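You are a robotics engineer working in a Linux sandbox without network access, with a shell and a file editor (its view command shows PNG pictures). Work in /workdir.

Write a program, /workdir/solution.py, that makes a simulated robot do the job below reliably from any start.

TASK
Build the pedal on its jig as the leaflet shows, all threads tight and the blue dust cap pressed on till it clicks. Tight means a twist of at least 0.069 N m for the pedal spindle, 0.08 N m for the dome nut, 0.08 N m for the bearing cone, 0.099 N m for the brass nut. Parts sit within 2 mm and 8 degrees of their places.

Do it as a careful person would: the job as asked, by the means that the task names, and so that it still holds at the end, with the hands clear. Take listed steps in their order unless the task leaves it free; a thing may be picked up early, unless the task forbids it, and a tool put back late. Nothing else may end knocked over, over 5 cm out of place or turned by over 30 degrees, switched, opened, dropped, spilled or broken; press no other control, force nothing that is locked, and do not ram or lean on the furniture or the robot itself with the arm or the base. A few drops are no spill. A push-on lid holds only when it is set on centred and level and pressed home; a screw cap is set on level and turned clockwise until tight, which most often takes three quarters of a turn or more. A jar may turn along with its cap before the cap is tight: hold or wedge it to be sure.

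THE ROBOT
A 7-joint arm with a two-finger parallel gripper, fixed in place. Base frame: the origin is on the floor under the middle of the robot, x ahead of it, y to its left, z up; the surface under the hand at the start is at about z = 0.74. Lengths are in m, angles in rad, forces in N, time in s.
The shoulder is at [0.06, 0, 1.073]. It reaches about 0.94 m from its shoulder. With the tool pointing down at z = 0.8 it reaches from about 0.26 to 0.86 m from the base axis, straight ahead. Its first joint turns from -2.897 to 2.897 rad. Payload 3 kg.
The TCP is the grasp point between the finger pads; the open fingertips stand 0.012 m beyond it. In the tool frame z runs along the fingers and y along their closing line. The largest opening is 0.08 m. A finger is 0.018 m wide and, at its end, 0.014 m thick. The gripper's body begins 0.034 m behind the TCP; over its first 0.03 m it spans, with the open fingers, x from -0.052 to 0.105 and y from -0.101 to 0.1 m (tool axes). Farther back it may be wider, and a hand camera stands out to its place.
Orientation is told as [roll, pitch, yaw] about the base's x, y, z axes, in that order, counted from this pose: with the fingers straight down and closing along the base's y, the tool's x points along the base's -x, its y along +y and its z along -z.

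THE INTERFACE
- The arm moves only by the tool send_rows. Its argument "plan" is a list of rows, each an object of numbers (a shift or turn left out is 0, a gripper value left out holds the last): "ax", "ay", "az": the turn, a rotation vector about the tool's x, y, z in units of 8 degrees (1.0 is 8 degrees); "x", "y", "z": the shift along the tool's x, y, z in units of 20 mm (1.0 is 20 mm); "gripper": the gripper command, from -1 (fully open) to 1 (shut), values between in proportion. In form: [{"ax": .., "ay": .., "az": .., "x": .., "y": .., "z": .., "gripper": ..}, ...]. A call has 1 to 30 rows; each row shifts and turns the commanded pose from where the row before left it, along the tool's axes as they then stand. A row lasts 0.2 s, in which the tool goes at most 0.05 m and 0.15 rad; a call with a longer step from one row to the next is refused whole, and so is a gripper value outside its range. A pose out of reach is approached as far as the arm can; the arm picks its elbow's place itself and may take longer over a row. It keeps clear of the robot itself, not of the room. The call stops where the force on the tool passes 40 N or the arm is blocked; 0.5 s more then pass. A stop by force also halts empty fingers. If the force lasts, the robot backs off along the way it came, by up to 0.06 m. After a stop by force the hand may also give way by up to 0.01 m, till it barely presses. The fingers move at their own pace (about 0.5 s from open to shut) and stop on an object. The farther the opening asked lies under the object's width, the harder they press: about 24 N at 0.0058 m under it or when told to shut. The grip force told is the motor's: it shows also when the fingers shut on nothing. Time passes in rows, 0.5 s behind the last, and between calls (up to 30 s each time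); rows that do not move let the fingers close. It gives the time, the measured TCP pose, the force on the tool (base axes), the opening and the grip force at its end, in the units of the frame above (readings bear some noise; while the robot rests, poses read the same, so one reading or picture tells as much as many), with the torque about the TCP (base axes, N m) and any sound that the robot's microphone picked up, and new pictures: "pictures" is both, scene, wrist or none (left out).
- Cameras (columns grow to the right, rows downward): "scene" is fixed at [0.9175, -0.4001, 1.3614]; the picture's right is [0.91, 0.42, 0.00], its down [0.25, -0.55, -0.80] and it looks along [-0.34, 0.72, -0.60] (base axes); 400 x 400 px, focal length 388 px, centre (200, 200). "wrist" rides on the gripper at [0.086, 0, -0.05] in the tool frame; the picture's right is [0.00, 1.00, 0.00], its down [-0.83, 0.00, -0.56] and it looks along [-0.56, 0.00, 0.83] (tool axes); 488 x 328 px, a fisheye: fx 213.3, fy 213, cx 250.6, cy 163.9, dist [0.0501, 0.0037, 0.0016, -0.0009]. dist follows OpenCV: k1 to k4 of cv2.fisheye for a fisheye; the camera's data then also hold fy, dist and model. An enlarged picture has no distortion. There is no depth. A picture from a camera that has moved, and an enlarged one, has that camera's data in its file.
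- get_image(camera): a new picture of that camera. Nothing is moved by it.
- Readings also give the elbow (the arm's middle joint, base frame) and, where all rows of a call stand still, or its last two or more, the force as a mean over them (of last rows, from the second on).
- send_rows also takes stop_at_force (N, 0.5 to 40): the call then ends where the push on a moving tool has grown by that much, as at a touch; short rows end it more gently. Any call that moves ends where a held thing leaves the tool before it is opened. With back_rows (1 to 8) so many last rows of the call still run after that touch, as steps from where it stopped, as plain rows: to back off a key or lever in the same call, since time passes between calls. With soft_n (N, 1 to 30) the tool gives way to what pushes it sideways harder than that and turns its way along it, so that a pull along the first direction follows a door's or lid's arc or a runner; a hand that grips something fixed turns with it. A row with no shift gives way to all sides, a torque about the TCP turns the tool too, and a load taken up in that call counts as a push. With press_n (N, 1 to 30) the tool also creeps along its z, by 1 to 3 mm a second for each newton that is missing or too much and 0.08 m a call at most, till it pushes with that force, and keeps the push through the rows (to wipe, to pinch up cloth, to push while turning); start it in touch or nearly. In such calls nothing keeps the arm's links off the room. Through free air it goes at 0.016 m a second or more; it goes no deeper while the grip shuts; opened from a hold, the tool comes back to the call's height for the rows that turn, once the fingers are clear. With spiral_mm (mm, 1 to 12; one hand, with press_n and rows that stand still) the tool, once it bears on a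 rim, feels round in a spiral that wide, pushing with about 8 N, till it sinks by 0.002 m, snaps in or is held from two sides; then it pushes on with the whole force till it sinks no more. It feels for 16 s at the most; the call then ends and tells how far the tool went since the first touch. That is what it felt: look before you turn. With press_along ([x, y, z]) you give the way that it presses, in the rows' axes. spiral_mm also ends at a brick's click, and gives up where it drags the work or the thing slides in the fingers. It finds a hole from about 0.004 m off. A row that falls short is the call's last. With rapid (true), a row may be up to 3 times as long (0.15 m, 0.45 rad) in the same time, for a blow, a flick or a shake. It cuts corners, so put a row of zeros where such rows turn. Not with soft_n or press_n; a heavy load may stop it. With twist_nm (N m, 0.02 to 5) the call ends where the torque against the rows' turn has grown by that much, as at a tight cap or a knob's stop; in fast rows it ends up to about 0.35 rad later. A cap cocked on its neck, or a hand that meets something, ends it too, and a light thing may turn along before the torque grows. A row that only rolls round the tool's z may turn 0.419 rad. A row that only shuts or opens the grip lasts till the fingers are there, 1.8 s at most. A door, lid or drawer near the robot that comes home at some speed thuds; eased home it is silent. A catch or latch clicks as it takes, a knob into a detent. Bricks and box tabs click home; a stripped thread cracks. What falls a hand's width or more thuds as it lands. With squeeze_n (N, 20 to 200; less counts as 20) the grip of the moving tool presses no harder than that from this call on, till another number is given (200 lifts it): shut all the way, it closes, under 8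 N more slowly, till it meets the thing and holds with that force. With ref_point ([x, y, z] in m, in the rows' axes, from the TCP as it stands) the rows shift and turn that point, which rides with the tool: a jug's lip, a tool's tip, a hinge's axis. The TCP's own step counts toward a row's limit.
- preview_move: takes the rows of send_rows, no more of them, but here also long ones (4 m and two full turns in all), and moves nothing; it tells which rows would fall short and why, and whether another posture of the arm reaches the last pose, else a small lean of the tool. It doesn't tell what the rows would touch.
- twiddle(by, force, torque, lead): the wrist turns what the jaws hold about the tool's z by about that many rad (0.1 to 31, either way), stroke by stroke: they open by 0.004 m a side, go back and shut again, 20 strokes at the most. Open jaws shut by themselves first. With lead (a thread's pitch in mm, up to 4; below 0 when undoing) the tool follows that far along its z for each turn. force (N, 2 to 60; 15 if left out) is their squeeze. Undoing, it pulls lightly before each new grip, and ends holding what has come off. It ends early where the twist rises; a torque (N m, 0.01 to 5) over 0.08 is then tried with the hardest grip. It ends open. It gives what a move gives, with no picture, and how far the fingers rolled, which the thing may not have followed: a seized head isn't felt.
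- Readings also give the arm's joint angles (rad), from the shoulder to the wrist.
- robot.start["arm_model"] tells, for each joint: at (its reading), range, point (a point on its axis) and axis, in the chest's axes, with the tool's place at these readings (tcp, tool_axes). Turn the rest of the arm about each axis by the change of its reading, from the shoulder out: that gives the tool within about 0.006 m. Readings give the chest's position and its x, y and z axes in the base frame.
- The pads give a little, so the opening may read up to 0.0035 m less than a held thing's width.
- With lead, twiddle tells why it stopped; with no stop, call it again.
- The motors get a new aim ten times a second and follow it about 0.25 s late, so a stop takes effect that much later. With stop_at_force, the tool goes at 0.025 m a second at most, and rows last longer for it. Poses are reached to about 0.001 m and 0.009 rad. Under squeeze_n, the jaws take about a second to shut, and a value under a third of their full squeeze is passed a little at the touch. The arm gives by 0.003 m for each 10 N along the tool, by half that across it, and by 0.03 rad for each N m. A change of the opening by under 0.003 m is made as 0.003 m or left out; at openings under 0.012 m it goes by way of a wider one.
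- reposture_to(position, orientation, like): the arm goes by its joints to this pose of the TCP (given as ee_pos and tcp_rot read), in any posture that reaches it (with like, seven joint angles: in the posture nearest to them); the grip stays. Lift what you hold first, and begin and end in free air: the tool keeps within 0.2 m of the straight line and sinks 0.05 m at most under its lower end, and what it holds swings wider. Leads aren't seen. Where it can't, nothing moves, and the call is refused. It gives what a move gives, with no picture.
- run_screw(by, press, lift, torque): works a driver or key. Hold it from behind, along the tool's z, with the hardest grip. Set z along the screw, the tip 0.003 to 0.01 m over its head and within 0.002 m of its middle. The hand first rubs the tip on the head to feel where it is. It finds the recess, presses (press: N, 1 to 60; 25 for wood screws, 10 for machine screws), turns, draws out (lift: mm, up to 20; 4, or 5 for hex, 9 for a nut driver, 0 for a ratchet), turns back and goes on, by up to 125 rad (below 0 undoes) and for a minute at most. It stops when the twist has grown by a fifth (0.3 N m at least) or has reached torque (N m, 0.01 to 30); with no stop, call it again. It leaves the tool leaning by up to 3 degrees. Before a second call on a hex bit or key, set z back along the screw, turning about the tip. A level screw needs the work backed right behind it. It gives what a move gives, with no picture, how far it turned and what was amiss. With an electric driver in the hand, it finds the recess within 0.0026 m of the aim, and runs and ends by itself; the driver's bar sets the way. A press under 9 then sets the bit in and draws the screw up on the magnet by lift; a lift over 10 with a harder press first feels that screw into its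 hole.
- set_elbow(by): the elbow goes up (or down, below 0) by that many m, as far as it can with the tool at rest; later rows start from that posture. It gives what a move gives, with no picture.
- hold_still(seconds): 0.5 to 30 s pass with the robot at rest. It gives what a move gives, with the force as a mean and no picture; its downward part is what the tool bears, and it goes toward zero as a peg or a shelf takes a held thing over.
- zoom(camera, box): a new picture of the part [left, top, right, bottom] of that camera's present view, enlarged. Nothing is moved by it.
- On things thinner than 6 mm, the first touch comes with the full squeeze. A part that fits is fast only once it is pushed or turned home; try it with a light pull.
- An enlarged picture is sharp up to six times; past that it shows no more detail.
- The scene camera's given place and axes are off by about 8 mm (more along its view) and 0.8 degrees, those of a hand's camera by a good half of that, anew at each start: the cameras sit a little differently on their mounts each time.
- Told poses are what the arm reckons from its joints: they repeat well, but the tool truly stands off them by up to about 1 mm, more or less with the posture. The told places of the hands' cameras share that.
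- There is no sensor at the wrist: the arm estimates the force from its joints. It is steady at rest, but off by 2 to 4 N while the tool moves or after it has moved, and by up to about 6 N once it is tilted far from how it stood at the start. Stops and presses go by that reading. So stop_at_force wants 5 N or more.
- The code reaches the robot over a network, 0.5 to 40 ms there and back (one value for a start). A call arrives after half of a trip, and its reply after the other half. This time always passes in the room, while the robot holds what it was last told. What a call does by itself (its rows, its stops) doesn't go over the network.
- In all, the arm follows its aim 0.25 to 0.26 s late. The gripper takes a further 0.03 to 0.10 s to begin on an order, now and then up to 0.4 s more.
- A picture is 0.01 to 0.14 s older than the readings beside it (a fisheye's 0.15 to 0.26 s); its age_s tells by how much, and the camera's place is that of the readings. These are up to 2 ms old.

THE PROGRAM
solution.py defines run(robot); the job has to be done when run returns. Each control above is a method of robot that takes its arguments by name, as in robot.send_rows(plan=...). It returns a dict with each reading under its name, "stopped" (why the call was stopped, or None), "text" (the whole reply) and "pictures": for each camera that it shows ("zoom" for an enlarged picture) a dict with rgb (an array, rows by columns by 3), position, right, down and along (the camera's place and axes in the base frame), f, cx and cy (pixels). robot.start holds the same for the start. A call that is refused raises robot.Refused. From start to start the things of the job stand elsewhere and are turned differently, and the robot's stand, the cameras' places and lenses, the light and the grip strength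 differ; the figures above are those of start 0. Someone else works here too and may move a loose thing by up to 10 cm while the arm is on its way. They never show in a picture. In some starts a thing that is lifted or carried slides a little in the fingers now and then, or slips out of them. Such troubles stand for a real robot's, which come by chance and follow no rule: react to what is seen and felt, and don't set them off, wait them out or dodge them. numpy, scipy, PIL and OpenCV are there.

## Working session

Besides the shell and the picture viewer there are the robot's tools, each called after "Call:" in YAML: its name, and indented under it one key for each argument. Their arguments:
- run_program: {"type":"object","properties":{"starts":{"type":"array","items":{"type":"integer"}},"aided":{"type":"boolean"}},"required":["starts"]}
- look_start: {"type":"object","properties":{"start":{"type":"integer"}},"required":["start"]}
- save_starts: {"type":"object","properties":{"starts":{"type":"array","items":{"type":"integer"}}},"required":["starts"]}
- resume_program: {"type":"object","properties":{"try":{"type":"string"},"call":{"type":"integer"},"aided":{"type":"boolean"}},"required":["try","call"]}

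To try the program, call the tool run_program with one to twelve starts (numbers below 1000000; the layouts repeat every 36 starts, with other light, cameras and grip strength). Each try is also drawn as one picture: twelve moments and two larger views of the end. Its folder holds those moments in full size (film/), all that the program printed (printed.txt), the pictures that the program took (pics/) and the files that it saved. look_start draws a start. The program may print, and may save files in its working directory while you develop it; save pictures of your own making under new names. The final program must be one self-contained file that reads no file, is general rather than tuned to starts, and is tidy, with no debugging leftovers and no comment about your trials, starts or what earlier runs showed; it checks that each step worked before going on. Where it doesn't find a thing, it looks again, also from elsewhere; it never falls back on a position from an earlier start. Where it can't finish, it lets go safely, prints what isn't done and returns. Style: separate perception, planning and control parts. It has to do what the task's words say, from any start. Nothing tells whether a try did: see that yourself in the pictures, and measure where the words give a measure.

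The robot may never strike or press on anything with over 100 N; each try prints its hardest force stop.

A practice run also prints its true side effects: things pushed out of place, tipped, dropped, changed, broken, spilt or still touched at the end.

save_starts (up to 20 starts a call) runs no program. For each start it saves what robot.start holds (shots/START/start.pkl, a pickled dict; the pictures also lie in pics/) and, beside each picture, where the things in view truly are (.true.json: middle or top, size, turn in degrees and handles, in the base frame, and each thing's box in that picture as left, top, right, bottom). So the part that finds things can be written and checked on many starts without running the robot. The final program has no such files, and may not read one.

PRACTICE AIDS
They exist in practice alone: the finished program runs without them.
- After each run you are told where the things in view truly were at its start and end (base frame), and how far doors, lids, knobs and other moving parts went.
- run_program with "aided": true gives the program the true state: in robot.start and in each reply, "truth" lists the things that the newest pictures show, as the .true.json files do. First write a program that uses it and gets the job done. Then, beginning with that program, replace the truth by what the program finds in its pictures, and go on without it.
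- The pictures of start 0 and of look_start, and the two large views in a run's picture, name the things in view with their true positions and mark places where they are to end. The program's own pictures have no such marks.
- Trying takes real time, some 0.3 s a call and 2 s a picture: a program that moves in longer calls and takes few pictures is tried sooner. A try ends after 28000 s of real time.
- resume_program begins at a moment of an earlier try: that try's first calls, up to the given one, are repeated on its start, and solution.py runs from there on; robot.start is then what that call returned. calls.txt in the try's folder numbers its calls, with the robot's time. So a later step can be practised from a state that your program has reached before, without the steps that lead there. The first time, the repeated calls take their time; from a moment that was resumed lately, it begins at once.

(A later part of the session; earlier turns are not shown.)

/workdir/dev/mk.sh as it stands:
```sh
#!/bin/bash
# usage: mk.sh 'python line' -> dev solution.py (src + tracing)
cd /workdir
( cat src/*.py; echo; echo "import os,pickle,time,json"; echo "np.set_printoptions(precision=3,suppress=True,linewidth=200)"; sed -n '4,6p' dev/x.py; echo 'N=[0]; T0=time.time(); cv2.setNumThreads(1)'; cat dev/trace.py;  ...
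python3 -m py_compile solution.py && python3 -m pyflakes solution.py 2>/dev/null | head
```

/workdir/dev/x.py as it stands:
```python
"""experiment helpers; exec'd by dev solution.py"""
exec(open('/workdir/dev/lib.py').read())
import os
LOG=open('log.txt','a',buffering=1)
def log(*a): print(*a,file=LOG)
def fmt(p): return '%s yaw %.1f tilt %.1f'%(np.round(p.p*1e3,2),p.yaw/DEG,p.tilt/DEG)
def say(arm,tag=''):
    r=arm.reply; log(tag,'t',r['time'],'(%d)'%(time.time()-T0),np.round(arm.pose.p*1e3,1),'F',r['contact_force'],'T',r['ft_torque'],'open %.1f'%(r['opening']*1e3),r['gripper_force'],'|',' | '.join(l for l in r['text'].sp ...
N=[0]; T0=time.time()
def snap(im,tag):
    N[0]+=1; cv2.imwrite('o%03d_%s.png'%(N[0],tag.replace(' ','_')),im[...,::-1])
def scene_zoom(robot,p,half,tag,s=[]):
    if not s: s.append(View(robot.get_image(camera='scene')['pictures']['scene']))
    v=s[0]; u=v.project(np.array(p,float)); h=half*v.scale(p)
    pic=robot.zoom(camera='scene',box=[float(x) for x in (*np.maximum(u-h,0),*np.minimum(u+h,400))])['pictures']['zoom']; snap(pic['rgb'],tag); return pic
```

```bash
cd /workdir/dev; ./mk.sh 'DROPS={268:{9:6},267:{7:9},262:{14:12},264:{9:12},269:{0:9},254:{13:10}}'
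```

```text
(no output)
```

Call:
run_program:
  starts: [32,33,34,35,60,56,268,267,262,264,269,254]

```text
start 32: the program ran to its end; ended at 1927 s after 1101 calls; force stops 0; side effects: none; picture: runs/044_start32/film.png
truly, at the start (base frame, m): red seal ring middle [0.397, 0.393, 0.766], turned -53.0 degrees; ball cage middle [0.433, 0.345, 0.764], turned -53.0 degrees; ball cage middle [0.47, 0.298, 0.764], turned -53.0 degrees; rod plate middle [0.613, 0.148, 0.783], turned 47.0 degrees; pedal barrel middle [0.598, 0.419, 0.785], turned -53.0 degrees; rubber block middle [0.545, 0.239, 0.775], turned 45.0 degrees; amber reflector middle [0.74, 0.186, 0.779], turned -45.0 degrees; rubber block middle [0.92, 0.136, 0.775], turned -43.0 degrees; amber reflector middle [0.781, 0.145, 0.779], turned -45.0 degrees; cup plate middle [0.475, 0.377, 0.767], turned -53.0 degrees; cone washer middle [0.739, 0.103, 0.763], turned -45.0 degrees; pedal spindle middle [0.547, 0.487, 0.816], turned -53.0 degrees; dome nut middle [0.569, 0.057, 0.746], turned 109.0 degrees; dome nut middle [0.83, 0.146, 0.756], turned -83.0 degrees; bearing cone middle [0.698, 0.144, 0.766], turned -45.0 degrees; brass nut middle [0.78, 0.062, 0.763], turned -45.0 degrees
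truly, at the end (base frame, m): rod plate middle [0.647, 0.279, 0.843], turned -47.0 degrees; pedal barrel middle [0.647, 0.28, 0.842], turned 7.0 degrees; rubber block middle [0.624, 0.303, 0.842], turned 133.0 degrees; amber reflector middle [0.676, 0.248, 0.846], turned -47.0 degrees; rubber block middle [0.67, 0.256, 0.842], turned -47.0 degrees; cup plate middle [0.647, 0.28, 0.88], turned -48.0 degrees; dome nut middle [0.668, 0.258, 0.886], turned -69.0 degrees; dome nut middle [0.627, 0.301, 0.886], turned 175.0 degrees; blue dust cap middle [0.647, 0.28, 0.894], turned -42.0 degrees; steel parts board middle [0.509, 0.402, 0.754], turned -53.0 degrees; rubber parts board middle [0.767, 0.131, 0.753], turned -45.0 degrees; pedal leaflet middle [0.885, 0.413, 0.873], turned -36.0 degrees
The pedal is built.

start 33: the program ran to its end; ended at 1814 s after 1022 calls; force stops 0; side effects: none; picture: runs/044_start33/film.png
truly, at the start (base frame, m): red seal ring middle [0.335, 0.448, 0.766], turned -51.0 degrees; ball cage middle [0.372, 0.401, 0.764], turned -51.0 degrees; ball cage middle [0.41, 0.354, 0.764], turned -51.0 degrees; rod plate middle [0.585, 0.436, 0.783], turned 42.0 degrees; pedal barrel middle [0.534, 0.48, 0.785], turned -51.0 degrees; rubber block middle [0.685, 0.014, 0.775], turned 28.0 degrees; amber reflector middle [0.705, 0.221, 0.779], turned -45.0 degrees; rubber block middle [0.527, 0.233, 0.775], turned 110.0 degrees; amber reflector middle [0.746, 0.18, 0.779], turned -45.0 degrees; cup plate middle [0.413, 0.434, 0.767], turned -51.0 degrees; pedal spindle middle [0.481, 0.546, 0.816], turned -51.0 degrees; bearing cone middle [0.663, 0.179, 0.766], turned -45.0 degrees; blue dust cap middle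 [0.9, 0.242, 0.754], turned 95.0 degrees
truly, at the end (base frame, m): rod plate middle [0.612, 0.315, 0.843], turned -47.0 degrees; pedal barrel middle [0.612, 0.315, 0.842], turned -15.0 degrees; rubber block middle [0.589, 0.339, 0.842], turned 133.0 degrees; rubber block middle [0.635, 0.291, 0.842], turned -50.0 degrees; amber reflector middle [0.583, 0.347, 0.846], turned -48.0 degrees; cup plate middle [0.612, 0.315, 0.88], turned -48.0 degrees; dome nut middle [0.591, 0.337, 0.886], turned -50.0 degrees; dome nut middle [0.633, 0.293, 0.886], turned -6.0 degrees; blue dust cap middle [0.612, 0.315, 0.894], turned 76.0 degrees; rubber parts board middle [0.732, 0.166, 0.753], turned -45.0 degrees; steel parts board middle [0.445, 0.46, 0.754], turned -51.0 degrees; pedal leaflet middle [0.778, 0.548, 0.873], turned -59.0 degrees
The pedal is built.

start 34: the program ran to its end; ended at 16 s after 30 calls; force stops 0; side effects: none; picture: runs/044_start34/film.png
truly, at the start (base frame, m): red seal ring middle [0.324, 0.366, 0.766], turned -48.0 degrees; ball cage middle [0.364, 0.321, 0.764], turned -48.0 degrees; ball cage middle [0.405, 0.277, 0.764], turned -48.0 degrees; rod plate middle [0.379, 0.493, 0.783], turned 24.0 degrees; pedal barrel middle [0.521, 0.41, 0.785], turned -48.0 degrees; rubber block middle [0.821, 0.315, 0.754], turned 17.0 degrees; amber reflector middle [0.705, 0.221, 0.779], turned -45.0 degrees; rubber block middle [0.892, 0.347, 0.775], turned 60.0 degrees; amber reflector middle [0.746, 0.18, 0.779], turned -45.0 degrees; cup plate middle [0.403, 0.356, 0.767], turned -48.0 degrees; pedal spindle middle [0.464, 0.473, 0.816], turned -48.0 degrees; bearing cone middle [0.663, 0.179, 0.766], turned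 -45.0 degrees; blue dust cap middle [0.675, 0.098, 0.764], turned -110.0 degrees; steel parts board middle [0.434, 0.385, 0.754], turned -48.0 degrees; rubber parts board middle [0.732, 0.166, 0.753], turned -45.0 degrees
truly, at the end (base frame, m): red seal ring middle [0.324, 0.366, 0.766], turned -48.0 degrees; ball cage middle [0.364, 0.321, 0.764], turned -48.0 degrees; ball cage middle [0.405, 0.277, 0.764], turned -48.0 degrees; rod plate middle [0.379, 0.493, 0.783], turned 24.0 degrees; pedal barrel middle [0.521, 0.41, 0.785], turned -48.0 degrees; rubber block middle [0.821, 0.315, 0.754], turned 17.0 degrees; amber reflector middle [0.705, 0.221, 0.779], turned -45.0 degrees; rubber block middle [0.892, 0.347, 0.775], turned 60.0 degrees; amber reflector middle [0.746, 0.18, 0.779], turned -45.0 degrees; cup plate middle [0.403, 0.356, 0.767], turned -48.0 degrees; cone washer middle [0.704, 0.138, 0.763], turned -45.0 degrees; pedal spindle middle [0.464, 0.473, 0.816], turned -48.0 degrees; dome nut middle [0.747, 0.279, 0.756], turned 166.0 degrees; dome nut middle [0.615, 0.198, 0.746], turned 59.0 degrees; bearing cone middle [0.663, 0.179, 0.766], turned -45.0 degrees; brass nut middle [0.745, 0.097, 0.763], turned -45.0 degrees
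CRASH
Stopped: attempt to get argmax of an empty sequence.
Not done: spindle, seal, cage, rod plate, barrel, block, block, reflector, reflector, cup plate, dome nut, dome nut, cage, cone, washer, brass nut, cap.

start 35: the program ran to its end; ended at 1635 s after 875 calls; force stops 0; side effects: none; picture: runs/044_start35/film.png
truly, at the start (base frame, m): red seal ring middle [0.427, 0.387, 0.766], turned -44.0 degrees; ball cage middle [0.47, 0.346, 0.764], turned -44.0 degrees; ball cage middle [0.514, 0.304, 0.764], turned -44.0 degrees; rod plate middle [0.357, 0.456, 0.783], turned 66.0 degrees; pedal barrel middle [0.621, 0.445, 0.785], turned -44.0 degrees; rubber block middle [0.637, 0.1, 0.775], turned -24.0 degrees; amber reflector middle [0.771, 0.223, 0.779], turned -38.0 degrees; rubber block middle [0.781, 0.357, 0.775], turned -102.0 degrees; amber reflector middle [0.817, 0.187, 0.779], turned -38.0 degrees; cup plate middle [0.506, 0.383, 0.767], turned -44.0 degrees; pedal spindle middle [0.56, 0.504, 0.816], turned -44.0 degrees; dome nut middle [0.596, 0.142, 0.746], turned 64.0 degrees; bearing cone middle [0.734, 0.175, 0.766], turned -38.0 degrees; blue dust cap middle [0.651, 0.299, 0.764], turned -53.0 degrees
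truly, at the end (base frame, m): rod plate middle [0.683, 0.315, 0.843], turned -47.0 degrees; pedal barrel middle [0.682, 0.315, 0.842], turned -2.0 degrees; rubber block middle [0.705, 0.291, 0.842], turned -47.0 degrees; rubber block middle [0.66, 0.339, 0.842], turned 133.0 degrees; amber reflector middle [0.653, 0.346, 0.846], turned -47.0 degrees; cup plate middle [0.683, 0.315, 0.88], turned -48.0 degrees; dome nut middle [0.662, 0.337, 0.886], turned 29.0 degrees; dome nut middle [0.703, 0.293, 0.886], turned -54.0 degrees; blue dust cap middle [0.683, 0.315, 0.894], turned -44.0 degrees; steel parts board middle [0.536, 0.414, 0.754], turned -44.0 degrees; rubber parts board middle [0.805, 0.171, 0.753], turned -38.0 degrees; pedal leaflet middle [0.924, 0.46, 0.873], turned -49.0 degrees
The pedal is built.

start 60: the program ran to its end; ended at 1924 s after 1040 calls; force stops 0; side effects: none; picture: runs/044_start60/film.png
truly, at the start (base frame, m): red seal ring middle [0.379, 0.437, 0.766], turned -49.0 degrees; ball cage middle [0.419, 0.392, 0.764], turned -49.0 degrees; ball cage middle [0.458, 0.346, 0.764], turned -49.0 degrees; rod plate middle [0.344, 0.563, 0.783], turned -56.0 degrees; pedal barrel middle [0.578, 0.477, 0.785], turned -49.0 degrees; rubber block middle [0.607, 0.252, 0.753], turned -29.0 degrees; amber reflector middle [0.721, 0.259, 0.779], turned -36.0 degrees; rubber block middle [0.925, 0.202, 0.754], turned 73.0 degrees; amber reflector middle [0.768, 0.224, 0.779], turned -36.0 degrees; cup plate middle [0.458, 0.426, 0.767], turned -49.0 degrees; cone washer middle [0.732, 0.176, 0.763], turned -36.0 degrees; pedal spindle middle [0.522, 0.541, 0.816], turned -49.0 degrees; dome nut middle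 [0.813, 0.142, 0.756], turned 169.0 degrees; dome nut middle [0.668, 0.17, 0.756], turned -137.0 degrees; bearing cone middle [0.685, 0.21, 0.766], turned -36.0 degrees; brass nut middle [0.779, 0.142, 0.763], turned -36.0 degrees
truly, at the end (base frame, m): rod plate middle [0.647, 0.35, 0.843], turned -46.0 degrees; pedal barrel middle [0.647, 0.35, 0.842], turned 7.0 degrees; rubber block middle [0.624, 0.374, 0.842], turned 135.0 degrees; amber reflector middle [0.677, 0.318, 0.846], turned -48.0 degrees; rubber block middle [0.67, 0.325, 0.842], turned -48.0 degrees; cup plate middle [0.647, 0.35, 0.88], turned -47.0 degrees; dome nut middle [0.626, 0.372, 0.886], turned 60.0 degrees; dome nut middle [0.668, 0.328, 0.886], turned 0.0 degrees; blue dust cap middle [0.647, 0.35, 0.894], turned -74.0 degrees; pedal leaflet middle [0.765, 0.57, 0.873], turned -51.0 degrees; rubber parts board middle [0.756, 0.208, 0.753], turned -36.0 degrees; steel parts board middle [0.489, 0.453, 0.754], turned -49.0 degrees
The pedal is built.

start 56: the program ran to its end; ended at 1672 s after 927 calls; force stops 0; side effects: none; picture: runs/044_start56/film.png
truly, at the start (base frame, m): red seal ring middle [0.353, 0.315, 0.766], turned -48.0 degrees; ball cage middle [0.393, 0.271, 0.764], turned -48.0 degrees; ball cage middle [0.434, 0.227, 0.764], turned -48.0 degrees; rod plate middle [0.572, 0.153, 0.783], turned 104.0 degrees; pedal barrel middle [0.55, 0.36, 0.785], turned -48.0 degrees; rubber block middle [0.527, 0.074, 0.775], turned -88.0 degrees; amber reflector middle [0.746, 0.103, 0.779], turned -39.0 degrees; rubber block middle [0.684, -0.084, 0.754], turned -81.0 degrees; amber reflector middle [0.791, 0.066, 0.779], turned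 -39.0 degrees; cup plate middle [0.432, 0.306, 0.767], turned -48.0 degrees; cone washer middle [0.754, 0.02, 0.763], turned -39.0 degrees; pedal spindle middle [0.493, 0.423, 0.816], turned -48.0 degrees; dome nut middle [0.651, -0.035, 0.746], turned 73.0 degrees; dome nut middle [0.884, 0.059, 0.756], turned -154.0 degrees; bearing cone middle [0.708, 0.056, 0.766], turned -39.0 degrees; brass nut middle [0.799, -0.017, 0.763], turned -39.0 degrees
truly, at the end (base frame, m): rod plate middle [0.647, 0.209, 0.843], turned 133.0 degrees; pedal barrel middle [0.647, 0.209, 0.842], turned 10.0 degrees; rubber block middle [0.67, 0.185, 0.842], turned -43.0 degrees; amber reflector middle [0.677, 0.179, 0.846], turned -43.0 degrees; rubber block middle [0.625, 0.233, 0.842], turned 132.0 degrees; cup plate middle [0.647, 0.209, 0.88], turned -48.0 degrees; dome nut middle [0.668, 0.187, 0.886], turned -61.0 degrees; dome nut middle [0.627, 0.231, 0.886], turned 170.0 degrees; blue dust cap middle [0.647, 0.209, 0.894], turned -108.0 degrees; rubber parts board middle [0.779, 0.051, 0.753], turned -39.0 degrees; pedal leaflet middle [0.805, 0.436, 0.873], turned -44.0 degrees; steel parts board middle [0.463, 0.334, 0.754], turned -48.0 degrees
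The pedal is built.

start 268: the program ran to its end; ended at 1998 s after 1157 calls; force stops 0; side effects: none; picture: runs/044_start268/film.png
truly, at the start (base frame, m): red seal ring middle [0.388, 0.313, 0.766], turned -26.0 degrees; ball cage middle [0.442, 0.287, 0.764], turned -26.0 degrees; ball cage middle [0.496, 0.26, 0.764], turned -26.0 degrees; rod plate middle [0.568, 0.196, 0.783], turned -52.0 degrees; pedal barrel middle [0.555, 0.427, 0.785], turned -26.0 degrees; rubber block middle [0.86, -0.018, 0.775], turned 96.0 degrees; amber reflector middle [0.778, 0.175, 0.779], turned -49.0 degrees; rubber block middle [0.704, -0.028, 0.775], turned -131.0 degrees; amber reflector middle [0.816, 0.131, 0.779], turned -49.0 degrees; cup plate middle [0.465, 0.333, 0.767], turned -26.0 degrees; cone washer middle [0.771, 0.092, 0.763], turned -49.0 degrees; pedal spindle middle [0.479, 0.464, 0.816], turned -26.0 degrees; dome nut middle [0.642, 0.066, 0.745], turned -19.0 degrees; bearing cone middle [0.733, 0.135, 0.766], turned -49.0 degrees; brass nut middle [0.809, 0.048, 0.763], turned -49.0 degrees; blue dust cap middle [0.535, 0.143, 0.754], turned 20.0 degrees
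truly, at the end (base frame, m): rod plate middle [0.682, 0.244, 0.843], turned -47.0 degrees; pedal barrel middle [0.682, 0.244, 0.842], turned 19.0 degrees; rubber block middle [0.659, 0.269, 0.842], turned 132.0 degrees; amber reflector middle [0.711, 0.213, 0.846], turned -47.0 degrees; rubber block middle [0.705, 0.22, 0.842], turned -47.0 degrees; cup plate middle [0.683, 0.244, 0.88], turned -48.0 degrees; dome nut middle [0.662, 0.266, 0.886], turned -70.0 degrees; dome nut middle [0.703, 0.223, 0.886], turned -177.0 degrees; blue dust cap middle [0.683, 0.244, 0.894], turned -56.0 degrees; rubber parts board middle [0.801, 0.118, 0.753], turned -49.0 degrees; pedal leaflet middle [0.881, 0.446, 0.873], turned -42.0 degrees; steel parts board middle [0.484, 0.371, 0.754], turned -26.0 degrees
The pedal is built.

start 267: the program ran to its end; ended at 1396 s after 797 calls; force stops 0; side effects: none; picture: runs/044_start267/film.png
truly, at the start (base frame, m): red seal ring middle [0.4, 0.448, 0.766], turned -44.0 degrees; ball cage middle [0.443, 0.407, 0.764], turned -44.0 degrees; ball cage middle [0.487, 0.365, 0.764], turned -44.0 degrees; rod plate middle [0.398, 0.573, 0.783], turned -148.0 degrees; pedal barrel middle [0.594, 0.506, 0.785], turned -44.0 degrees; rubber block middle [0.581, 0.335, 0.775], turned -154.0 degrees; amber reflector middle [0.725, 0.264, 0.779], turned -49.0 degrees; rubber block middle [0.628, 0.302, 0.775], turned 97.0 degrees; amber reflector middle [0.763, 0.22, 0.779], turned -49.0 degrees; cup plate middle [0.479, 0.444, 0.767], turned -44.0 degrees; cone washer middle [0.717, 0.181, 0.763], turned -49.0 degrees; pedal spindle middle [0.532, 0.565, 0.816], turned -44.0 degrees; dome nut middle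 [0.823, 0.082, 0.746], turned 30.0 degrees; bearing cone middle [0.68, 0.225, 0.766], turned -49.0 degrees; brass nut middle [0.755, 0.137, 0.763], turned -49.0 degrees; blue dust cap middle [0.783, 0.419, 0.754], turned 63.0 degrees
truly, at the end (base frame, m): ball cage middle [0.487, 0.365, 0.764], turned -44.0 degrees; rod plate middle [0.683, 0.385, 0.843], turned 136.0 degrees; pedal barrel middle [0.683, 0.385, 0.842], turned 3.0 degrees; rubber block middle [0.707, 0.362, 0.842], turned -45.0 degrees; amber reflector middle [0.718, 0.333, 0.751], turned -45.0 degrees; rubber block middle [0.659, 0.408, 0.842], turned 136.0 degrees; amber reflector middle [0.768, 0.202, 0.779], turned -52.0 degrees; cup plate middle [0.479, 0.444, 0.767], turned -44.0 degrees; cone washer middle [0.72, 0.166, 0.763], turned -52.0 degrees; pedal spindle middle [0.682, 0.385, 0.838], turned 57.0 degrees; dome nut middle [0.823, 0.082, 0.746], turned 30.0 degrees; bearing cone middle [0.685, 0.211, 0.766], turned -52.0 degrees; brass nut middle [0.756, 0.12, 0.763], turned -52.0 degrees; blue dust cap middle [0.555, 0.258, 0.754], turned 31.0 degrees; rubber parts board middle [0.752, 0.19, 0.753], turned -52.0 degrees; pedal leaflet middle [0.902, 0.548, 0.873], turned -41.0 degrees
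Stopped: there is no way to take the reflector.
Not done: reflector, reflector, cup plate, dome nut, dome nut, cage, cone, washer, brass nut, cap.

start 262: the program ran to its end; ended at 1937 s after 1103 calls; force stops 0; side effects: none; picture: runs/044_start262/film.png
truly, at the start (base frame, m): red seal ring middle [0.313, 0.447, 0.766], turned -38.0 degrees; ball cage middle [0.36, 0.41, 0.764], turned -38.0 degrees; ball cage middle [0.407, 0.373, 0.764], turned -38.0 degrees; rod plate middle [0.476, 0.406, 0.755], turned 89.0 degrees; pedal barrel middle [0.501, 0.523, 0.785], turned -38.0 degrees; rubber block middle [0.653, 0.093, 0.775], turned -14.0 degrees; amber reflector middle [0.705, 0.292, 0.779], turned -45.0 degrees; rubber block middle [0.824, 0.335, 0.775], turned 140.0 degrees; amber reflector middle [0.746, 0.251, 0.779], turned -45.0 degrees; cup plate middle [0.392, 0.451, 0.767], turned -38.0 degrees; pedal spindle middle [0.434, 0.576, 0.816], turned -38.0 degrees; dome nut middle [0.61, 0.292, 0.746], turned -9.0 degrees; bearing cone middle [0.663, 0.25, 0.766], turned -45.0 degrees; blue dust cap middle [0.88, 0.315, 0.754], turned 38.0 degrees; rubber parts board middle [0.732, 0.237, 0.753], turned -45.0 degrees; steel parts board middle [0.419, 0.484, 0.754], turned -38.0 degrees
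truly, at the end (base frame, m): rod plate middle [0.612, 0.386, 0.843], turned -47.0 degrees; pedal barrel middle [0.612, 0.385, 0.842], turned 20.0 degrees; rubber block middle [0.589, 0.41, 0.842], turned 136.0 degrees; rubber block middle [0.634, 0.362, 0.842], turned -48.0 degrees; amber reflector middle [0.581, 0.416, 0.846], turned -44.0 degrees; cup plate middle [0.612, 0.386, 0.88], turned -48.0 degrees; dome nut middle [0.591, 0.408, 0.886], turned -132.0 degrees; dome nut middle [0.632, 0.364, 0.886], turned 178.0 degrees; blue dust cap middle [0.612, 0.386, 0.894], turned 94.0 degrees; pedal leaflet middle [0.827, 0.559, 0.873], turned -45.0 degrees; rubber parts board middle [0.732, 0.237, 0.753], turned -45.0 degrees; steel parts board middle [0.419, 0.484, 0.754], turned -38.0 degrees
The pedal is built.

start 264: the program ran to its end; ended at 1565 s after 1118 calls; force stops 1, the hardest at 40 N; side effects: none; picture: runs/044_start264/film.png
truly, at the start (base frame, m): red seal ring middle [0.39, 0.271, 0.766], turned -40.0 degrees; ball cage middle [0.436, 0.232, 0.764], turned -40.0 degrees; ball cage middle [0.482, 0.193, 0.764], turned -40.0 degrees; rod plate middle [0.539, 0.505, 0.783], turned 131.0 degrees; pedal barrel middle [0.58, 0.341, 0.785], turned -40.0 degrees; rubber block middle [0.644, 0.115, 0.775], turned -133.0 degrees; amber reflector middle [0.74, 0.115, 0.779], turned -45.0 degrees; rubber block middle [0.725, 0.274, 0.775], turned -45.0 degrees; amber reflector middle [0.781, 0.074, 0.779], turned -45.0 degrees; cup plate middle [0.47, 0.272, 0.767], turned -40.0 degrees; pedal spindle middle [0.516, 0.396, 0.816], turned -40.0 degrees; bearing cone middle [0.698, 0.073, 0.766], turned -45.0 degrees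; blue dust cap middle [0.757, 0.235, 0.754], turned -22.0 degrees
truly, at the end (base frame, m): ball cage middle [0.482, 0.193, 0.764], turned -40.0 degrees; rod plate middle [0.646, 0.209, 0.843], turned 134.0 degrees; pedal barrel middle [0.647, 0.209, 0.842], turned 4.0 degrees; rubber block middle [0.623, 0.233, 0.842], turned 134.0 degrees; amber reflector middle [0.677, 0.178, 0.846], turned -46.0 degrees; rubber block middle [0.67, 0.185, 0.842], turned -46.0 degrees; amber reflector middle [0.616, 0.24, 0.846], turned -46.0 degrees; cup plate middle [0.518, 0.244, 0.767], turned 162.0 degrees; pedal spindle middle [0.647, 0.209, 0.838], turned 60.0 degrees; dome nut middle [0.363, 0.378, 0.746], turned 80.0 degrees; dome nut middle [0.406, 0.421, 0.746], turned -10.0 degrees; blue dust cap middle [0.757, 0.235, 0.754], turned -22.0 degrees; steel parts board middle [0.497, 0.304, 0.754], turned -40.0 degrees; folded yellow t-shirt middle [0.278, 0.546, 0.771], turned -53.0 degrees; pedal leaflet middle [0.851, 0.351, 0.873], turned -47.0 degrees; rubber parts board middle [0.767, 0.06, 0.753], turned -45.0 degrees
Stopped: the cup plate was not found.
Not done: cup plate, dome nut, dome nut, cage, cone, washer, brass nut, cap.

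start 269: the program ran to its end; ended at 1851 s after 1004 calls; force stops 0; side effects: none; picture: runs/044_start269/film.png
truly, at the start (base frame, m): red seal ring middle [0.272, 0.425, 0.766], turned -49.0 degrees; ball cage middle [0.312, 0.38, 0.764], turned -49.0 degrees; ball cage middle [0.352, 0.335, 0.764], turned -49.0 degrees; rod plate middle [0.535, 0.25, 0.783], turned 57.0 degrees; pedal barrel middle [0.471, 0.467, 0.785], turned -49.0 degrees; rubber block middle [0.468, 0.342, 0.775], turned -144.0 degrees; amber reflector middle [0.67, 0.257, 0.779], turned -45.0 degrees; rubber block middle [0.622, 0.046, 0.775], turned -105.0 degrees; amber reflector middle [0.711, 0.216, 0.779], turned -45.0 degrees; cup plate middle [0.351, 0.415, 0.767], turned -49.0 degrees; cone washer middle [0.668, 0.173, 0.763], turned -45.0 degrees; pedal spindle middle [0.414, 0.53, 0.816], turned -49.0 degrees; dome nut middle [0.817, 0.24, 0.756], turned -150.0 degrees; bearing cone middle [0.627, 0.214, 0.766], turned -45.0 degrees; brass nut middle [0.709, 0.132, 0.763], turned -45.0 degrees; blue dust cap middle [0.659, 0.378, 0.754], turned -74.0 degrees
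truly, at the end (base frame, m): rod plate middle [0.576, 0.351, 0.843], turned 133.0 degrees; pedal barrel middle [0.576, 0.35, 0.842], turned -12.0 degrees; rubber block middle [0.554, 0.375, 0.842], turned 133.0 degrees; amber reflector middle [0.605, 0.318, 0.846], turned -50.0 degrees; rubber block middle [0.599, 0.326, 0.842], turned -50.0 degrees; cup plate middle [0.577, 0.35, 0.88], turned -48.0 degrees; dome nut middle [0.556, 0.372, 0.886], turned 32.0 degrees; dome nut middle [0.597, 0.329, 0.886], turned 59.0 degrees; blue dust cap middle [0.577, 0.35, 0.894], turned -119.0 degrees; pedal leaflet middle [0.753, 0.53, 0.873], turned -35.0 degrees; rubber parts board middle [0.697, 0.202, 0.753], turned -45.0 degrees; steel parts board middle [0.383, 0.443, 0.754], turned -49.0 degrees
The pedal is built.

start 254: the program ran to its end; ended at 1079 s after 712 calls; force stops 0; side effects: none; picture: runs/044_start254/film.png
truly, at the start (base frame, m): red seal ring middle [0.385, 0.413, 0.766], turned -41.0 degrees; ball cage middle [0.43, 0.373, 0.764], turned -41.0 degrees; ball cage middle [0.474, 0.333, 0.764], turned -41.0 degrees; rod plate middle [0.441, 0.602, 0.783], turned 26.0 degrees; pedal barrel middle [0.576, 0.478, 0.785], turned -41.0 degrees; rubber block middle [0.706, 0.407, 0.775], turned -168.0 degrees; amber reflector middle [0.747, 0.224, 0.779], turned -42.0 degrees; rubber block middle [0.568, 0.177, 0.775], turned -71.0 degrees; amber reflector middle [0.79, 0.185, 0.779], turned -42.0 degrees; cup plate middle [0.464, 0.412, 0.767], turned -41.0 degrees; cone washer middle [0.749, 0.14, 0.763], turned -42.0 degrees; pedal spindle middle [0.512, 0.535, 0.816], turned -41.0 degrees; bearing cone middle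 [0.707, 0.179, 0.766], turned -42.0 degrees; brass nut middle [0.792, 0.101, 0.763], turned -42.0 degrees; blue dust cap middle [0.774, 0.056, 0.764], turned -68.0 degrees
truly, at the end (base frame, m): ball cage middle [0.475, 0.333, 0.764], turned -41.0 degrees; rod plate middle [0.648, 0.35, 0.843], turned -47.0 degrees; pedal barrel middle [0.648, 0.35, 0.842], turned -3.0 degrees; rubber block middle [0.625, 0.374, 0.842], turned 131.0 degrees; amber reflector middle [0.677, 0.317, 0.846], turned -48.0 degrees; rubber block middle [0.67, 0.325, 0.842], turned -48.0 degrees; cup plate middle [0.648, 0.35, 0.88], turned -47.0 degrees; cone washer middle [0.749, 0.14, 0.763], turned -42.0 degrees; pedal spindle middle [0.647, 0.35, 0.838], turned 58.0 degrees; dome nut middle [0.668, 0.328, 0.886], turned 175.0 degrees; dome nut middle [0.667, 0.332, 0.756], turned 179.0 degrees; bearing cone middle [0.707, 0.179, 0.766], turned -42.0 degrees; brass nut middle [0.792, 0.101, 0.763], turned -42.0 degrees; blue dust cap middle [0.774, 0.056, 0.764], turned -68.0 degrees; rubber parts board middle [0.776, 0.17, 0.753], turned -42.0 degrees; pedal leaflet middle [0.756, 0.612, 0.873], turned -37.0 degrees
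Stopped: there is no way to take the dome nut.
Not done: dome nut, cage, cone, washer, brass nut, cap.
```

```bash
cd /workdir; tail -12 runs/044_start34/log.txt; grep -v "align\|hold #\|conf #" runs/044_start254/log.txt | sed -n 2,50p | cut -c1-180
```

```text
  File "solution.py", line 2716, in first_survey
    if find_fixtures(world, views):
       ~~~~~~~~~~~~~^^^^^^^^^^^^^^
  File "solution.py", line 1432, in find_fixtures
    world.table = chart.table()
                  ~~~~~~~~~~~^^
  File "solution.py", line 1381, in table
    points = self.points[labels == 1 + stats[1:, cv2.CC_STAT_AREA].argmax()]
                                       ~~~~~~~~~~~~~~~~~~~~~~~~~~~~~~~~~~^^
ValueError: attempt to get argmax of an empty sequence

  15  30 END real 52 cpu 2 rss 227
  40  54 survey #1 9.6s rod plate (-324.5 32.6 0.2 y71.5 t0.3); cap (297.7 -118.0 8.8 y45.0 t0.7); block (62.5 -176.1 -0.2 y-25.6 t0.2); block (3.2 85.8 -0.4 y-123.1 t0.2); dome nu
  40  54 awkward ['dome nut']
  63  57  look #2 dome nut s0.81 flat (27.2 0.7 10.1 y44.6 t0.2) moved 1.8 0.6s
  63  57  plan transfer dome nut NONE 3.2s
  63  57  plan transfer dome nut NONE 2.3s
  63  57  plan transfer dome nut NONE 2.4s
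  63  57  plan transfer dome nut NONE 2.3s
  63  57  plan transfer dome nut c21.2 w11 pad[-5  9] pick f-9 l-55 o48 > f12 l-50 z1 o21 2.3s
  63  57  plan drag dome nut None 0.3s
  63  57 == STEP 0 spindle real 225 cpu 35
  82  60  look #3 spindle s0.78 flat (-225.4 35.7 12.0 y8.7 t0.2) moved 0.5 0.5s
  82  60  plan fitting spindle c1.1 w11 pad[0 4] pick f134 l0 o21 > f-124 l0 z41 o21 0.6s
  98  71  took o10.6/10.8 F25 off [0.3 0.  0.2]
 104  75  seat #6 s0.86 (0.1 0.0 46.3 y-0.0 t0.0) was (0.0 -0.0 46.3 y0.0 t0.0)
 110  80   * send_rows z142.3 F [1.6, 0.3, 2.5] o10.6 stopped in row 6: TOUCH
 110  80  lower short 3.5 [1.6, 0.3, 2.5] [ 0.06  0.72  0.57  1.65 -0.47  0.91 -2.5 ]
 114  81  release (0.0 0.1 41.7 y-144.8 t0.1)
 127  89  line #7 spindle s0.83 (-0.1 0.0 41.4 y0.0 t0.1) exp 40.8 0.6s
 175 107  line #8 spindle s0.76 (-0.2 -0.2 38.0 y-0.0 t0.2) exp 37.8 0.3s
 199 116  line #9 spindle s0.77 (-0.2 -0.2 35.5 y-0.0 t0.2) exp 35.6 0.2s
 207 118   * twiddle z133.4 F [3.0, 0.2, 1.6] o18.9 fingers rolled: 1.92 | strokes: 2
 218 120   * twiddle z134.3 F [0.6, -0.7, 1.2] o19.1 fingers rolled: 1.92 | strokes: 2
 229 122   * twiddle z134.5 F [2.3, 0.7, 3.2] o18.4 fingers rolled: 1.92 | strokes: 2
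 239 124   * twiddle z134.0 F [1.4, -0.4, 2.9] o18.4 fingers rolled: 1.92 | strokes: 2
 253 126   * twiddle z133.6 F [2.4, -1.4, 2.6] o18.9 fingers rolled: 0.035 | strokes: 2 | stopped: the twist at the wrist rose to the torque asked for
 269 135  line #10 spindle s0.84 (-0.0 0.1 34.1 y0.0 t0.0) exp 34.4 0.5s
 269 135 == STEP 1 seal real 515 cpu 41
 274 138  look #11 seal s0.93 flat (-229.8 -141.4 24.3 y3.5 t0.0) moved 0.8 0.3s
 274 138  plan fitting seal c10.0 w28 pad[-4  8] pick f-179 l-50 o38 > f-180 l-50 z58 o34 2.8s
 288 147  took o27.6/28.2 F9 off [-0.1  0.   0.3]
 293 151  seat #14 s0.00 (0.0 -0.0 163.3 y0.0 t0.0) was (0.0 -0.0 163.3 y0.0 t0.0)
 308 161  release (0.1 0.3 57.2 y-90.0 t0.1)
 319 169  line #15 seal s0.89 (0.2 0.4 55.7 y0.0 t0.0) exp 55.7 0.6s
 319 169 == STEP 2 cage real 606 cpu 47
 325 172  look #16 cage s0.82 flat (-169.5 -137.1 22.4 y3.3 t0.2) moved 1.1 0.3s
 325 172  plan fitting cage c2.3 w22 pad[0 4] pick f134 l0 o32 > f-180 l0 z128 o32 0.6s
 339 183  took o21.2/21.6 F20 off [0.2 0.  0.1]
 344 187  seat #19 s0.94 (-0.0 -0.1 163.3 y-0.0 t0.0) was (0.0 -0.0 163.3 y0.0 t0.0)
 353 192  release (0.1 0.6 127.9 y-90.3 t0.3)
 364 200  line #20 cage s0.80 (0.1 0.5 61.1 y-0.1 t0.1) exp 61.1 0.6s
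 364 200 == STEP 3 rod plate real 695 cpu 50
 371 203  look #21 rod plate s0.97 flat (-324.3 32.1 -0.0 y71.5 t0.0) moved 0.4 0.6s
 371 203  plan fitting rod plate c0.6 w66 pad[0 8] pick f161 l0 o76 > f90 l0 z60 o76 0.2s
 392 218  took o65.8/65.8 F25 off [ 0.1  0.  -0.2]
 398 222  seat #24 s0.92 (-0.1 0.2 159.0 y-0.0 t0.0) was (0.0 -0.0 159.0 y0.0 t0.0)
 412 228  lower short 2.3 [2.2, -0.4, 1.6] [ 0.94  0.7  -0.48  1.64  0.38  0.89 -0.47]
 412 228  release (-0.2 0.9 63.1 y179.9 t0.3)
 422 236  line #25 rod plate s0.81 (-0.2 0.7 60.3 y-0.2 t0.1) exp 60.3 1.3s
 422 236 == STEP 4 barrel real 822 cpu 55
```

```bash
cd /workdir && cat src/36_bench.py src/34_search.py
```

```text
class Chart:
    """The colours that some views show on the bench's plane."""

    CELL = 4 * MM

    def __init__(self, views, centre, half):
        line = np.arange(-half, half, self.CELL)
        self.points = centre + np.stack([*np.meshgrid(line, line), np.zeros((len(line),) * 2)], -1)
        self.seen = np.array([view.colour_at(self.points) for view in views])

    def share(self, *colours):
        """For each cell, the share of its views that show one of the colours."""
        return np.float32(np.isin(self.seen, colours).sum(0) / np.maximum((self.seen != UNSEEN).sum(0), 1))

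    def place(self, stencil, yaws, allowed=True):
        """The level pose in which a stencil fits best, and the fit (0 to 1).

        The stencil is a list of colours, each with the polygons (mm) that are to show them.
        """
        half = 2 + int(max(np.hypot(*q) for _, polygons in stencil for p in polygons for q in p) * MM / self.CELL)
        shares, found = [self.share(*colours) for colours, _ in stencil], []
        for yaw in yaws:
            fit = np.float32(allowed)
            for share, (_, polygons) in zip(shares, stencil):
                kernel = np.zeros((2 * half + 1,) * 2, np.float32)
                outlines = [np.array(p) @ rot(yaw * Z)[:2, :2].T * MM / self.CELL + half for p in polygons]
                cv2.fillPoly(kernel, [np.int32(16 * outline) for outline in outlines], 1, shift=4)
                fit = fit * cv2.filter2D(share, -1, kernel / kernel.sum(), borderType=cv2.BORDER_CONSTANT)
            found.append((fit.max(), upright(self.points[np.unravel_index(fit.argmax(), fit.shape)], yaw)))
        return max(found, key=rating)

    def table(self):
        """The corners of the table's top, as far as it was seen."""
        wood = cv2.morphologyEx(np.uint8(self.share(WOOD, BOARD) > 0), cv2.MORPH_OPEN, np.ones((5, 5), np.uint8))
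        _, labels, stats, _ = cv2.connectedComponentsWithStats(wood)
        points = self.points[labels == 1 + stats[1:, cv2.CC_STAT_AREA].argmax()]
        return points[ConvexHull(points[:, :2]).vertices]


def spot_jig(view, level):
    """Roughly where the view shows the jig's teal base with wood around it; None if it does not."""
    chart = Chart([view], np.array([0, 0, level + 0.01]), 1.0)
    stencil = [((TEAL,), [ngon(12, 45)]), ((WOOD, BOARD), [ngon(12, 75), ngon(12, 125)])]
    fit, pose = chart.place(stencil, [0], np.linalg.norm(chart.points[..., :2], axis=-1) < 0.95)
    return fit, pose.p - 0.01 * Z


def find_leaflet(chart, views):
    """The pose at which the leaflet's white lower edge meets the wood, or None."""
    stencil = [((WOOD, BOARD), [rect(-210, 210, -22, -6)]), ((METAL,), [rect(-200, 200, 4, 14)]),
               ((WOOD,), [rect(-240, -220, 0, 12)]), ((WOOD,), [rect(220, 240, 0, 12)])]
    fit, pose = chart.place(stencil, np.arange(0, 360, 4) * DEG)
    if fit < 0.4:
        return None
    return fit_pose(LEAFLET.shape, pose, views, (10, 10, 0.2, 0.05, 0.05, 3), reaches=(10, 8, 6, 4, 3),
                    pivot=np.zeros(3))


def find_boards(world, views):
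    """Places both boards; gives whether they showed clearly."""
    chart = Chart(views, world.jig.pose([0, 0, 0.01]), 0.5)
    stencil = [((BOARD,), [box(168, 228)]), ((WOOD, METAL, BLACK, TEAL), [box(184, 244), box(208, 268)])]
    allowed, outlines = np.ones(chart.points.shape[:2], bool), []
    for _ in world.boards:
        fit, pose = chart.place(stencil, np.arange(0, 180, 3) * DEG, allowed)
        if fit < 0.4:
            return False
        allowed &= np.linalg.norm(chart.points - pose.p, axis=-1) > 0.17
        pose = fit_pose(BLANK, pose.shifted(-0.01 * Z), views, (8, 8, 0.2, 0.05, 0.05, 4), reaches=(7, 5, 3, 2, 1.2))
        outlines.append([pose, pose.turned(math.pi * Z)])

    def merit(board, pose):
        if board.pose is not None:
            return -np.dot(board.pose.gap(pose), (10, 1))
        return sum(np.mean(view.colour_at(pose(part.home[1] + part.shape.core)) == part.kind.colour)
                   for part in world.parts if part.home[0] is board for view in views)

    choices = [poses for order in (outlines, outlines[::-1]) for poses in itertools.product(*order)]
    for board, pose in zip(world.boards, max(choices, key=lambda poses: sum(map(merit, world.boards, poses)))):
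        board.pose = pose
    return True


def find_fixtures(world, views):
    """Places the table, the leaflet and the boards; gives whether all of them showed."""
    chart = Chart(views, world.jig.pose.p, 0.56)
    world.table = chart.table()
    world.leaflet.pose = find_leaflet(chart, views) or world.leaflet.pose
    return find_boards(world, views) and world.leaflet.pose is not None


def blobs(world, view, mask, least):
    """The mask's patches on the table that no known thing explains: outlines (pixels) and areas (m^2)."""
    scale = view.scale(np.array([*view.pose.p[:2], world.level]))
    solids = [(view.pose @ pose)(shape.hull) for shape, pose in view.hand[1:]]
    for thing in world.known():
        pieces = list(map(thing.pose, thing.shape.corners))
        if thing.deck:
            base = pieces.pop(0)
            pieces += [base[[i, (i + 1) % 4, i + 4, (i + 1) % 4 + 4]] for i in range(4)]
        solids += pieces
    on_table = cv2.erode(np.uint8(view.covered([world.table], 0)), np.ones((5, 5), np.uint8))
    mask = on_table * (mask & ~view.covered(solids, round(3 * MM * scale)))
    mask[view.covered([world.leaflet.pose(LEAFLET.shape.hull)], round(9 * MM * scale))] = 0
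    for operation, size in ((cv2.MORPH_CLOSE, 3 * MM), (cv2.MORPH_OPEN, 2.5 * MM)):
        mask = cv2.morphologyEx(mask, operation, np.ones((int(size * scale) | 1,) * 2, np.uint8))
    outlines = cv2.findContours(mask, cv2.RETR_EXTERNAL, cv2.CHAIN_APPROX_NONE)[0]
    found = [(outline[:, 0] + 0.5, cv2.contourArea(outline) / scale ** 2) for outline in outlines]
    return [(outline, area) for outline, area in found if area > least]


def find_clutter(world, views):
    """Takes large unexplained patches for things that are in the hand's way."""
    world.clutter = []
    for view in views:
        for outline, _ in blobs(world, view, np.isin(view.colours, (BRASS, AMBER, RED)), 0.0025):
            corners = view.on_level(outline, world.level + 0.02)[:, :2] / MM
            corners = cv2.approxPolyDP(cv2.convexHull(np.float32(corners)), 4, True)[:, 0]
            if len(corners) > 2:
                shape = Shape(20).prism(corners.tolist(), 0, 50).done()
                world.clutter.append(Thing('clutter', Kind(shape, WOOD), Pose(world.level * Z)))


def seek(part, world, views):
    """The likeness and pose of the best match for a part among the patches that nothing explains."""
    kind, radius = part.kind, part.shape.radius
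    seeds = []
    for view in views:
        for penalty, mask in ((0, view.colours == kind.colour), (0.7, view.busy)):
            for outline, _ in blobs(world, view, mask, min(0.15 * radius ** 2, 60 * MM ** 2)):
                sight = view.rays((outline.min(0) + outline.max(0)) / 2)
                size = np.linalg.norm(np.ptp(view.on_level(outline, world.level + 0.01), axis=0)) / 2
                seeds.append((penalty + abs(math.log(size / radius)), view, sight, abs(size - radius)))
    best, tried = (0, None), []
    for _, view, sight, excess in sorted(seeds, key=rating):
        point = view.pose.p + sight * (world.level + 0.008 - view.pose.p[2]) / sight[2]
        if len(tried) < 10 and best[0] < SURE and all(np.linalg.norm(point - p) > 0.6 * radius for p in tried):
            tried.append(point)
            span = np.clip(excess + 0.2 * radius, 5 * MM, max(radius, 12 * MM))
            score, pose = search(kind, views, resting_poses(kind, view.pose.p, sight, world), span, world.bodies())
            exposed = max(np.mean(~view.hidden(pose(part.shape.core), world.bodies())) for view in views)
            score *= min(1, exposed / 0.6) * 0.6 ** world.letdowns(part, pose)
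            if score > best[0] and world.bears(part, pose) and not world.taken(part, pose):
                best = score, pose
    return best


def find_on_peg(world, part, views):
    """The likeness and pose of the best match for a part that stands on its peg."""
    guesses = [world.peg(part) @ Pose(R=R) for R in attitudes(part.kind, [Z])]
    return search(part.kind, views, guesses, 3 * MM, world.bodies([part]), level=True)


def find_parts(world, views, parts, least=LIKELY):
    """Looks for each part where it was, or on its peg, and then for the others all over the table."""
    for part in parts:
        last, part.pose = part.pose, None
        if last:
            score, pose = search(part.kind, views, [last], 3 * MM, world.bodies())
        else:
            score, pose = find_on_peg(world, part, views)
        if score * 0.8 ** world.letdowns(part, pose) > (LIKELY + least) / 2 and not world.taken(part, pose):
            part.pose = pose
    find_clutter(world, views)
    for part in sorted(parts, key=lambda part: -part.shape.radius):
        if part.pose is None:
            score, pose = seek(part, world, views)
            part.pose = pose if score > least else None


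# Likenesses from which a place is worth a visit, a thing counts as found, as found beyond doubt, and as well seen.
FAINT, LIKELY, SURE, CLEAR, CERTAIN = 0.18, 0.3, 0.42, 0.52, 0.64


class Matcher:
    """Scores rough poses of one kind of thing against the edges and colours of several views."""

    WAYS = 8

    def __init__(self, kind, views, centre, span, step, others=()):
        self.kind, self.step, self.others = kind, step, others
        self.maps = []
        around = centre + (kind.shape.radius + span) * np.array(list(itertools.product((-1, 1), (-1, 1), (0,))))
        around = np.vstack([around, centre + kind.shape.radius * Z])
        for view in views:
            if view.inside(view.project(centre), -0.5 * span * view.scale(centre)):
                part = view.crop(around, 0.01, step / 3)
                if part is not None:
                    self.maps.append((part, self._cues(part, step * part.scale(centre))))

    def _cues(self, view, cell):
        """Nearness to an edge of each direction, and to the right colour."""
        dx, dy = (cv2.Sobel(view.tone, cv2.CV_32F, *order) / 8 for order in ((1, 0), (0, 1)))
        xx, xy, yy = (dx * dx).sum(2), (dx * dy).sum(2), (dy * dy).sum(2)
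        slopes = [np.sqrt(np.abs(c * c * xx + 2 * c * s * xy + s * s * yy))
                  for c, s, _ in map(along, np.arange(self.WAYS) * math.pi / self.WAYS)]
        reach = np.ones((2 * max(1, round(cell / 3)) + 1,) * 2, np.uint8)
        cues = []
        for k, slope in enumerate(slopes):
            edge = np.clip((slope - 1.5 * slopes[k - self.WAYS // 2] - 0.008) / 0.035, 0, 1).astype(np.float32)
            near = cv2.GaussianBlur(cv2.dilate(edge, reach), (0, 0), cell / 3)
            cues.append(near - 0.6 * cv2.blur(near, (int(7 * cell) | 1,) * 2))
        cues.append(cv2.GaussianBlur(np.float32(view.colours == self.kind.colour), (0, 0), cell / 2))
        return np.array(cues)

    def scores(self, pose, shifts):
        """The score of the pose under each of the shifts."""
        shape, total, weight = self.kind.shape, np.zeros(len(shifts)), 0
        centre = pose(shape.centre)
        for view, cues in self.maps:
            points, tangents = visible_contour(view, shape, pose, self.others, most=70)
            if len(points) < 8:
                continue
            pixels, normals = image_normals(view, pose(points), tangents @ pose.R.T)
            ways = np.round(np.arctan2(normals[:, 1], normals[:, 0]) / math.pi * self.WAYS).astype(int) % self.WAYS
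            core = view.project(pose(shape.core[:20]))
            core = core[view.inside(core)]
            layers = np.r_[ways, np.full(len(core), self.WAYS)]
            shares = np.r_[np.ones(len(ways)), np.full(len(core), 0.35 * len(ways) / max(len(core), 1))]
            moved = np.round(view.project(centre + shifts) - view.project(centre)).astype(np.int32)
            pixels = np.vstack([pixels, core]).astype(np.int32)
            places = (layers * view.size[1] + pixels[:, 1]) * view.size[0] + pixels[:, 0]
            total += cues.take((moved[:, 1] * view.size[0] + moved[:, 0])[:, None] + places, mode='clip') @ shares
            weight += len(ways)
        return total / (weight + 10)

    def best(self, pose, shifts):
        scores = self.scores(pose, shifts)
        return scores.max(), pose.shifted(shifts[scores.argmax()])

    def climb(self, score, pose, turn, level=False):
        """Turns and shifts a pose step by step while its score rises."""
        shifts = self.step * lattice(2, 2, 0 if level else 2) * 0.7
        axes = [Z] if level else [*pose.R.T[:2 if not self.kind.period else 3]]
        for _ in range(6):
            centre = pose(self.kind.shape.centre)
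            tried = [pose] + [pose.turned(sign * turn * axis, centre) for axis in axes for sign in (1, -1)]
            gain, better = max((self.best(p, shifts) for p in tried), key=rating)
            if gain < score + 0.004:
                break
            score, pose = gain, better
        return score, pose


def lattice(*counts):
    return np.array(list(itertools.product(*[range(-n, n + 1) for n in counts])), float)


def likeness(kind, pose, views, others=()):
    """How well the views bear out that the thing has this pose, from 0 (not at all) to about 1."""
    support, count = edge_support(kind.shape, pose, views, others)
    core = pose(kind.shape.core)
    colours = np.concatenate([view.colour_at(core[~view.hidden(core, others)]) for view in views] + [[]])
    share = np.sum(colours == kind.colour) / (np.sum(colours != UNSEEN) + 5)
    usual = 0.05 if kind.colour in (METAL, BOARD) else 0.35
    in_view = max([np.mean(view.colour_at(core) != UNSEEN) for view in views] + [0])
    return support * count / (count + 25) * (0.55 + 0.55 * min(1, share / usual)) * min(1, in_view / 0.6), count


def crops(views, kind, pose, margin=0.012):
    parts = [view.crop(pose(kind.shape.hull), margin) for view in views]
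    return [part for part in parts if part is not None]


def search_step(kind):
    return np.clip(kind.shape.radius / 18, 0.8 * MM, 7 * MM)


def attitudes(kind, ups=None):
    return list(kind.orientations(1.7 * search_step(kind) / kind.shape.radius, ups))


def resting_poses(kind, eye, sight, world):
    """The ways in which the thing can rest with its middle on a line of sight."""
    shape, poses = kind.shape, []
    point = eye + sight * (world.level + 0.012 - eye[2]) / sight[2]
    floors = world.floor(point + 0.6 * shape.radius * lattice(1, 1, 0))
    for R, floor in itertools.product(attitudes(kind), {round(floor, 2): floor for floor in floors}.values()):
        height = floor - ((shape.hull - shape.centre) @ R[2]).min()
        poses.append(Pose(eye + sight * (height - eye[2]) / sight[2] - R @ shape.centre, R))
    return poses


def search(kind, views, guesses, span, others=(), level=False):
    """Looks for a thing within `span` of some guessed poses. Gives the likeness and the best pose."""
    shape, step = kind.shape, search_step(kind)
    middles = np.array([guess(shape.centre) for guess in guesses])
    matcher = Matcher(kind, views, middles.mean(0), span + np.ptp(middles, axis=0).max() / 2, step,
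                      [] if shape.radius > 0.03 else others)
    shifts = step * lattice(*[math.ceil(span / step)] * 2, 0)
    found = sorted((matcher.best(guess, shifts) for guess in guesses), key=lambda item: -item[0])
    distinct = found[:1]
    for score, pose in found:
        if score > 0.75 * found[0][0] and not any(alike(kind, pose, other, 0.35) for _, other in distinct):
            distinct.append((score, pose))
            if len(distinct) == (2 if level else 5):
                break
    results = []
    for score, pose in distinct:
        _, pose = matcher.climb(score, pose, 1.7 * step / shape.radius, level)
        parts = crops(views, kind, pose)
        spread = (4, 4, 0.1, 0.05, 0.05, 5) if level else (4, 4, 4, 6, 6, 8)
        pose = fit_pose(shape, pose, parts, spread, others, np.array([1.2, 0.9, 0.6, 0.4]) * step / MM + 0.3)
        score, count = likeness(kind, pose, parts, others)
        results.append(((score - 0.25) * count ** 0.5 * (1 + 0.05 * pose.R[2, 2]), score, pose))
    return max(results, key=rating)[1:]


def alike(kind, a, b, angle):
    """Whether two poses show the thing in about the same place and attitude."""
    if np.linalg.norm(a(kind.shape.centre) - b(kind.shape.centre)) > angle * kind.shape.radius + 2 * MM:
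        return False
    if not kind.period:
        cosine = a.R[:, 2] @ b.R[:, 2]
        return (abs(cosine) if kind.reversible else cosine) > math.cos(angle)
    return min((a @ twin).gap(b)[1] for twin in kind.twins) < angle
```

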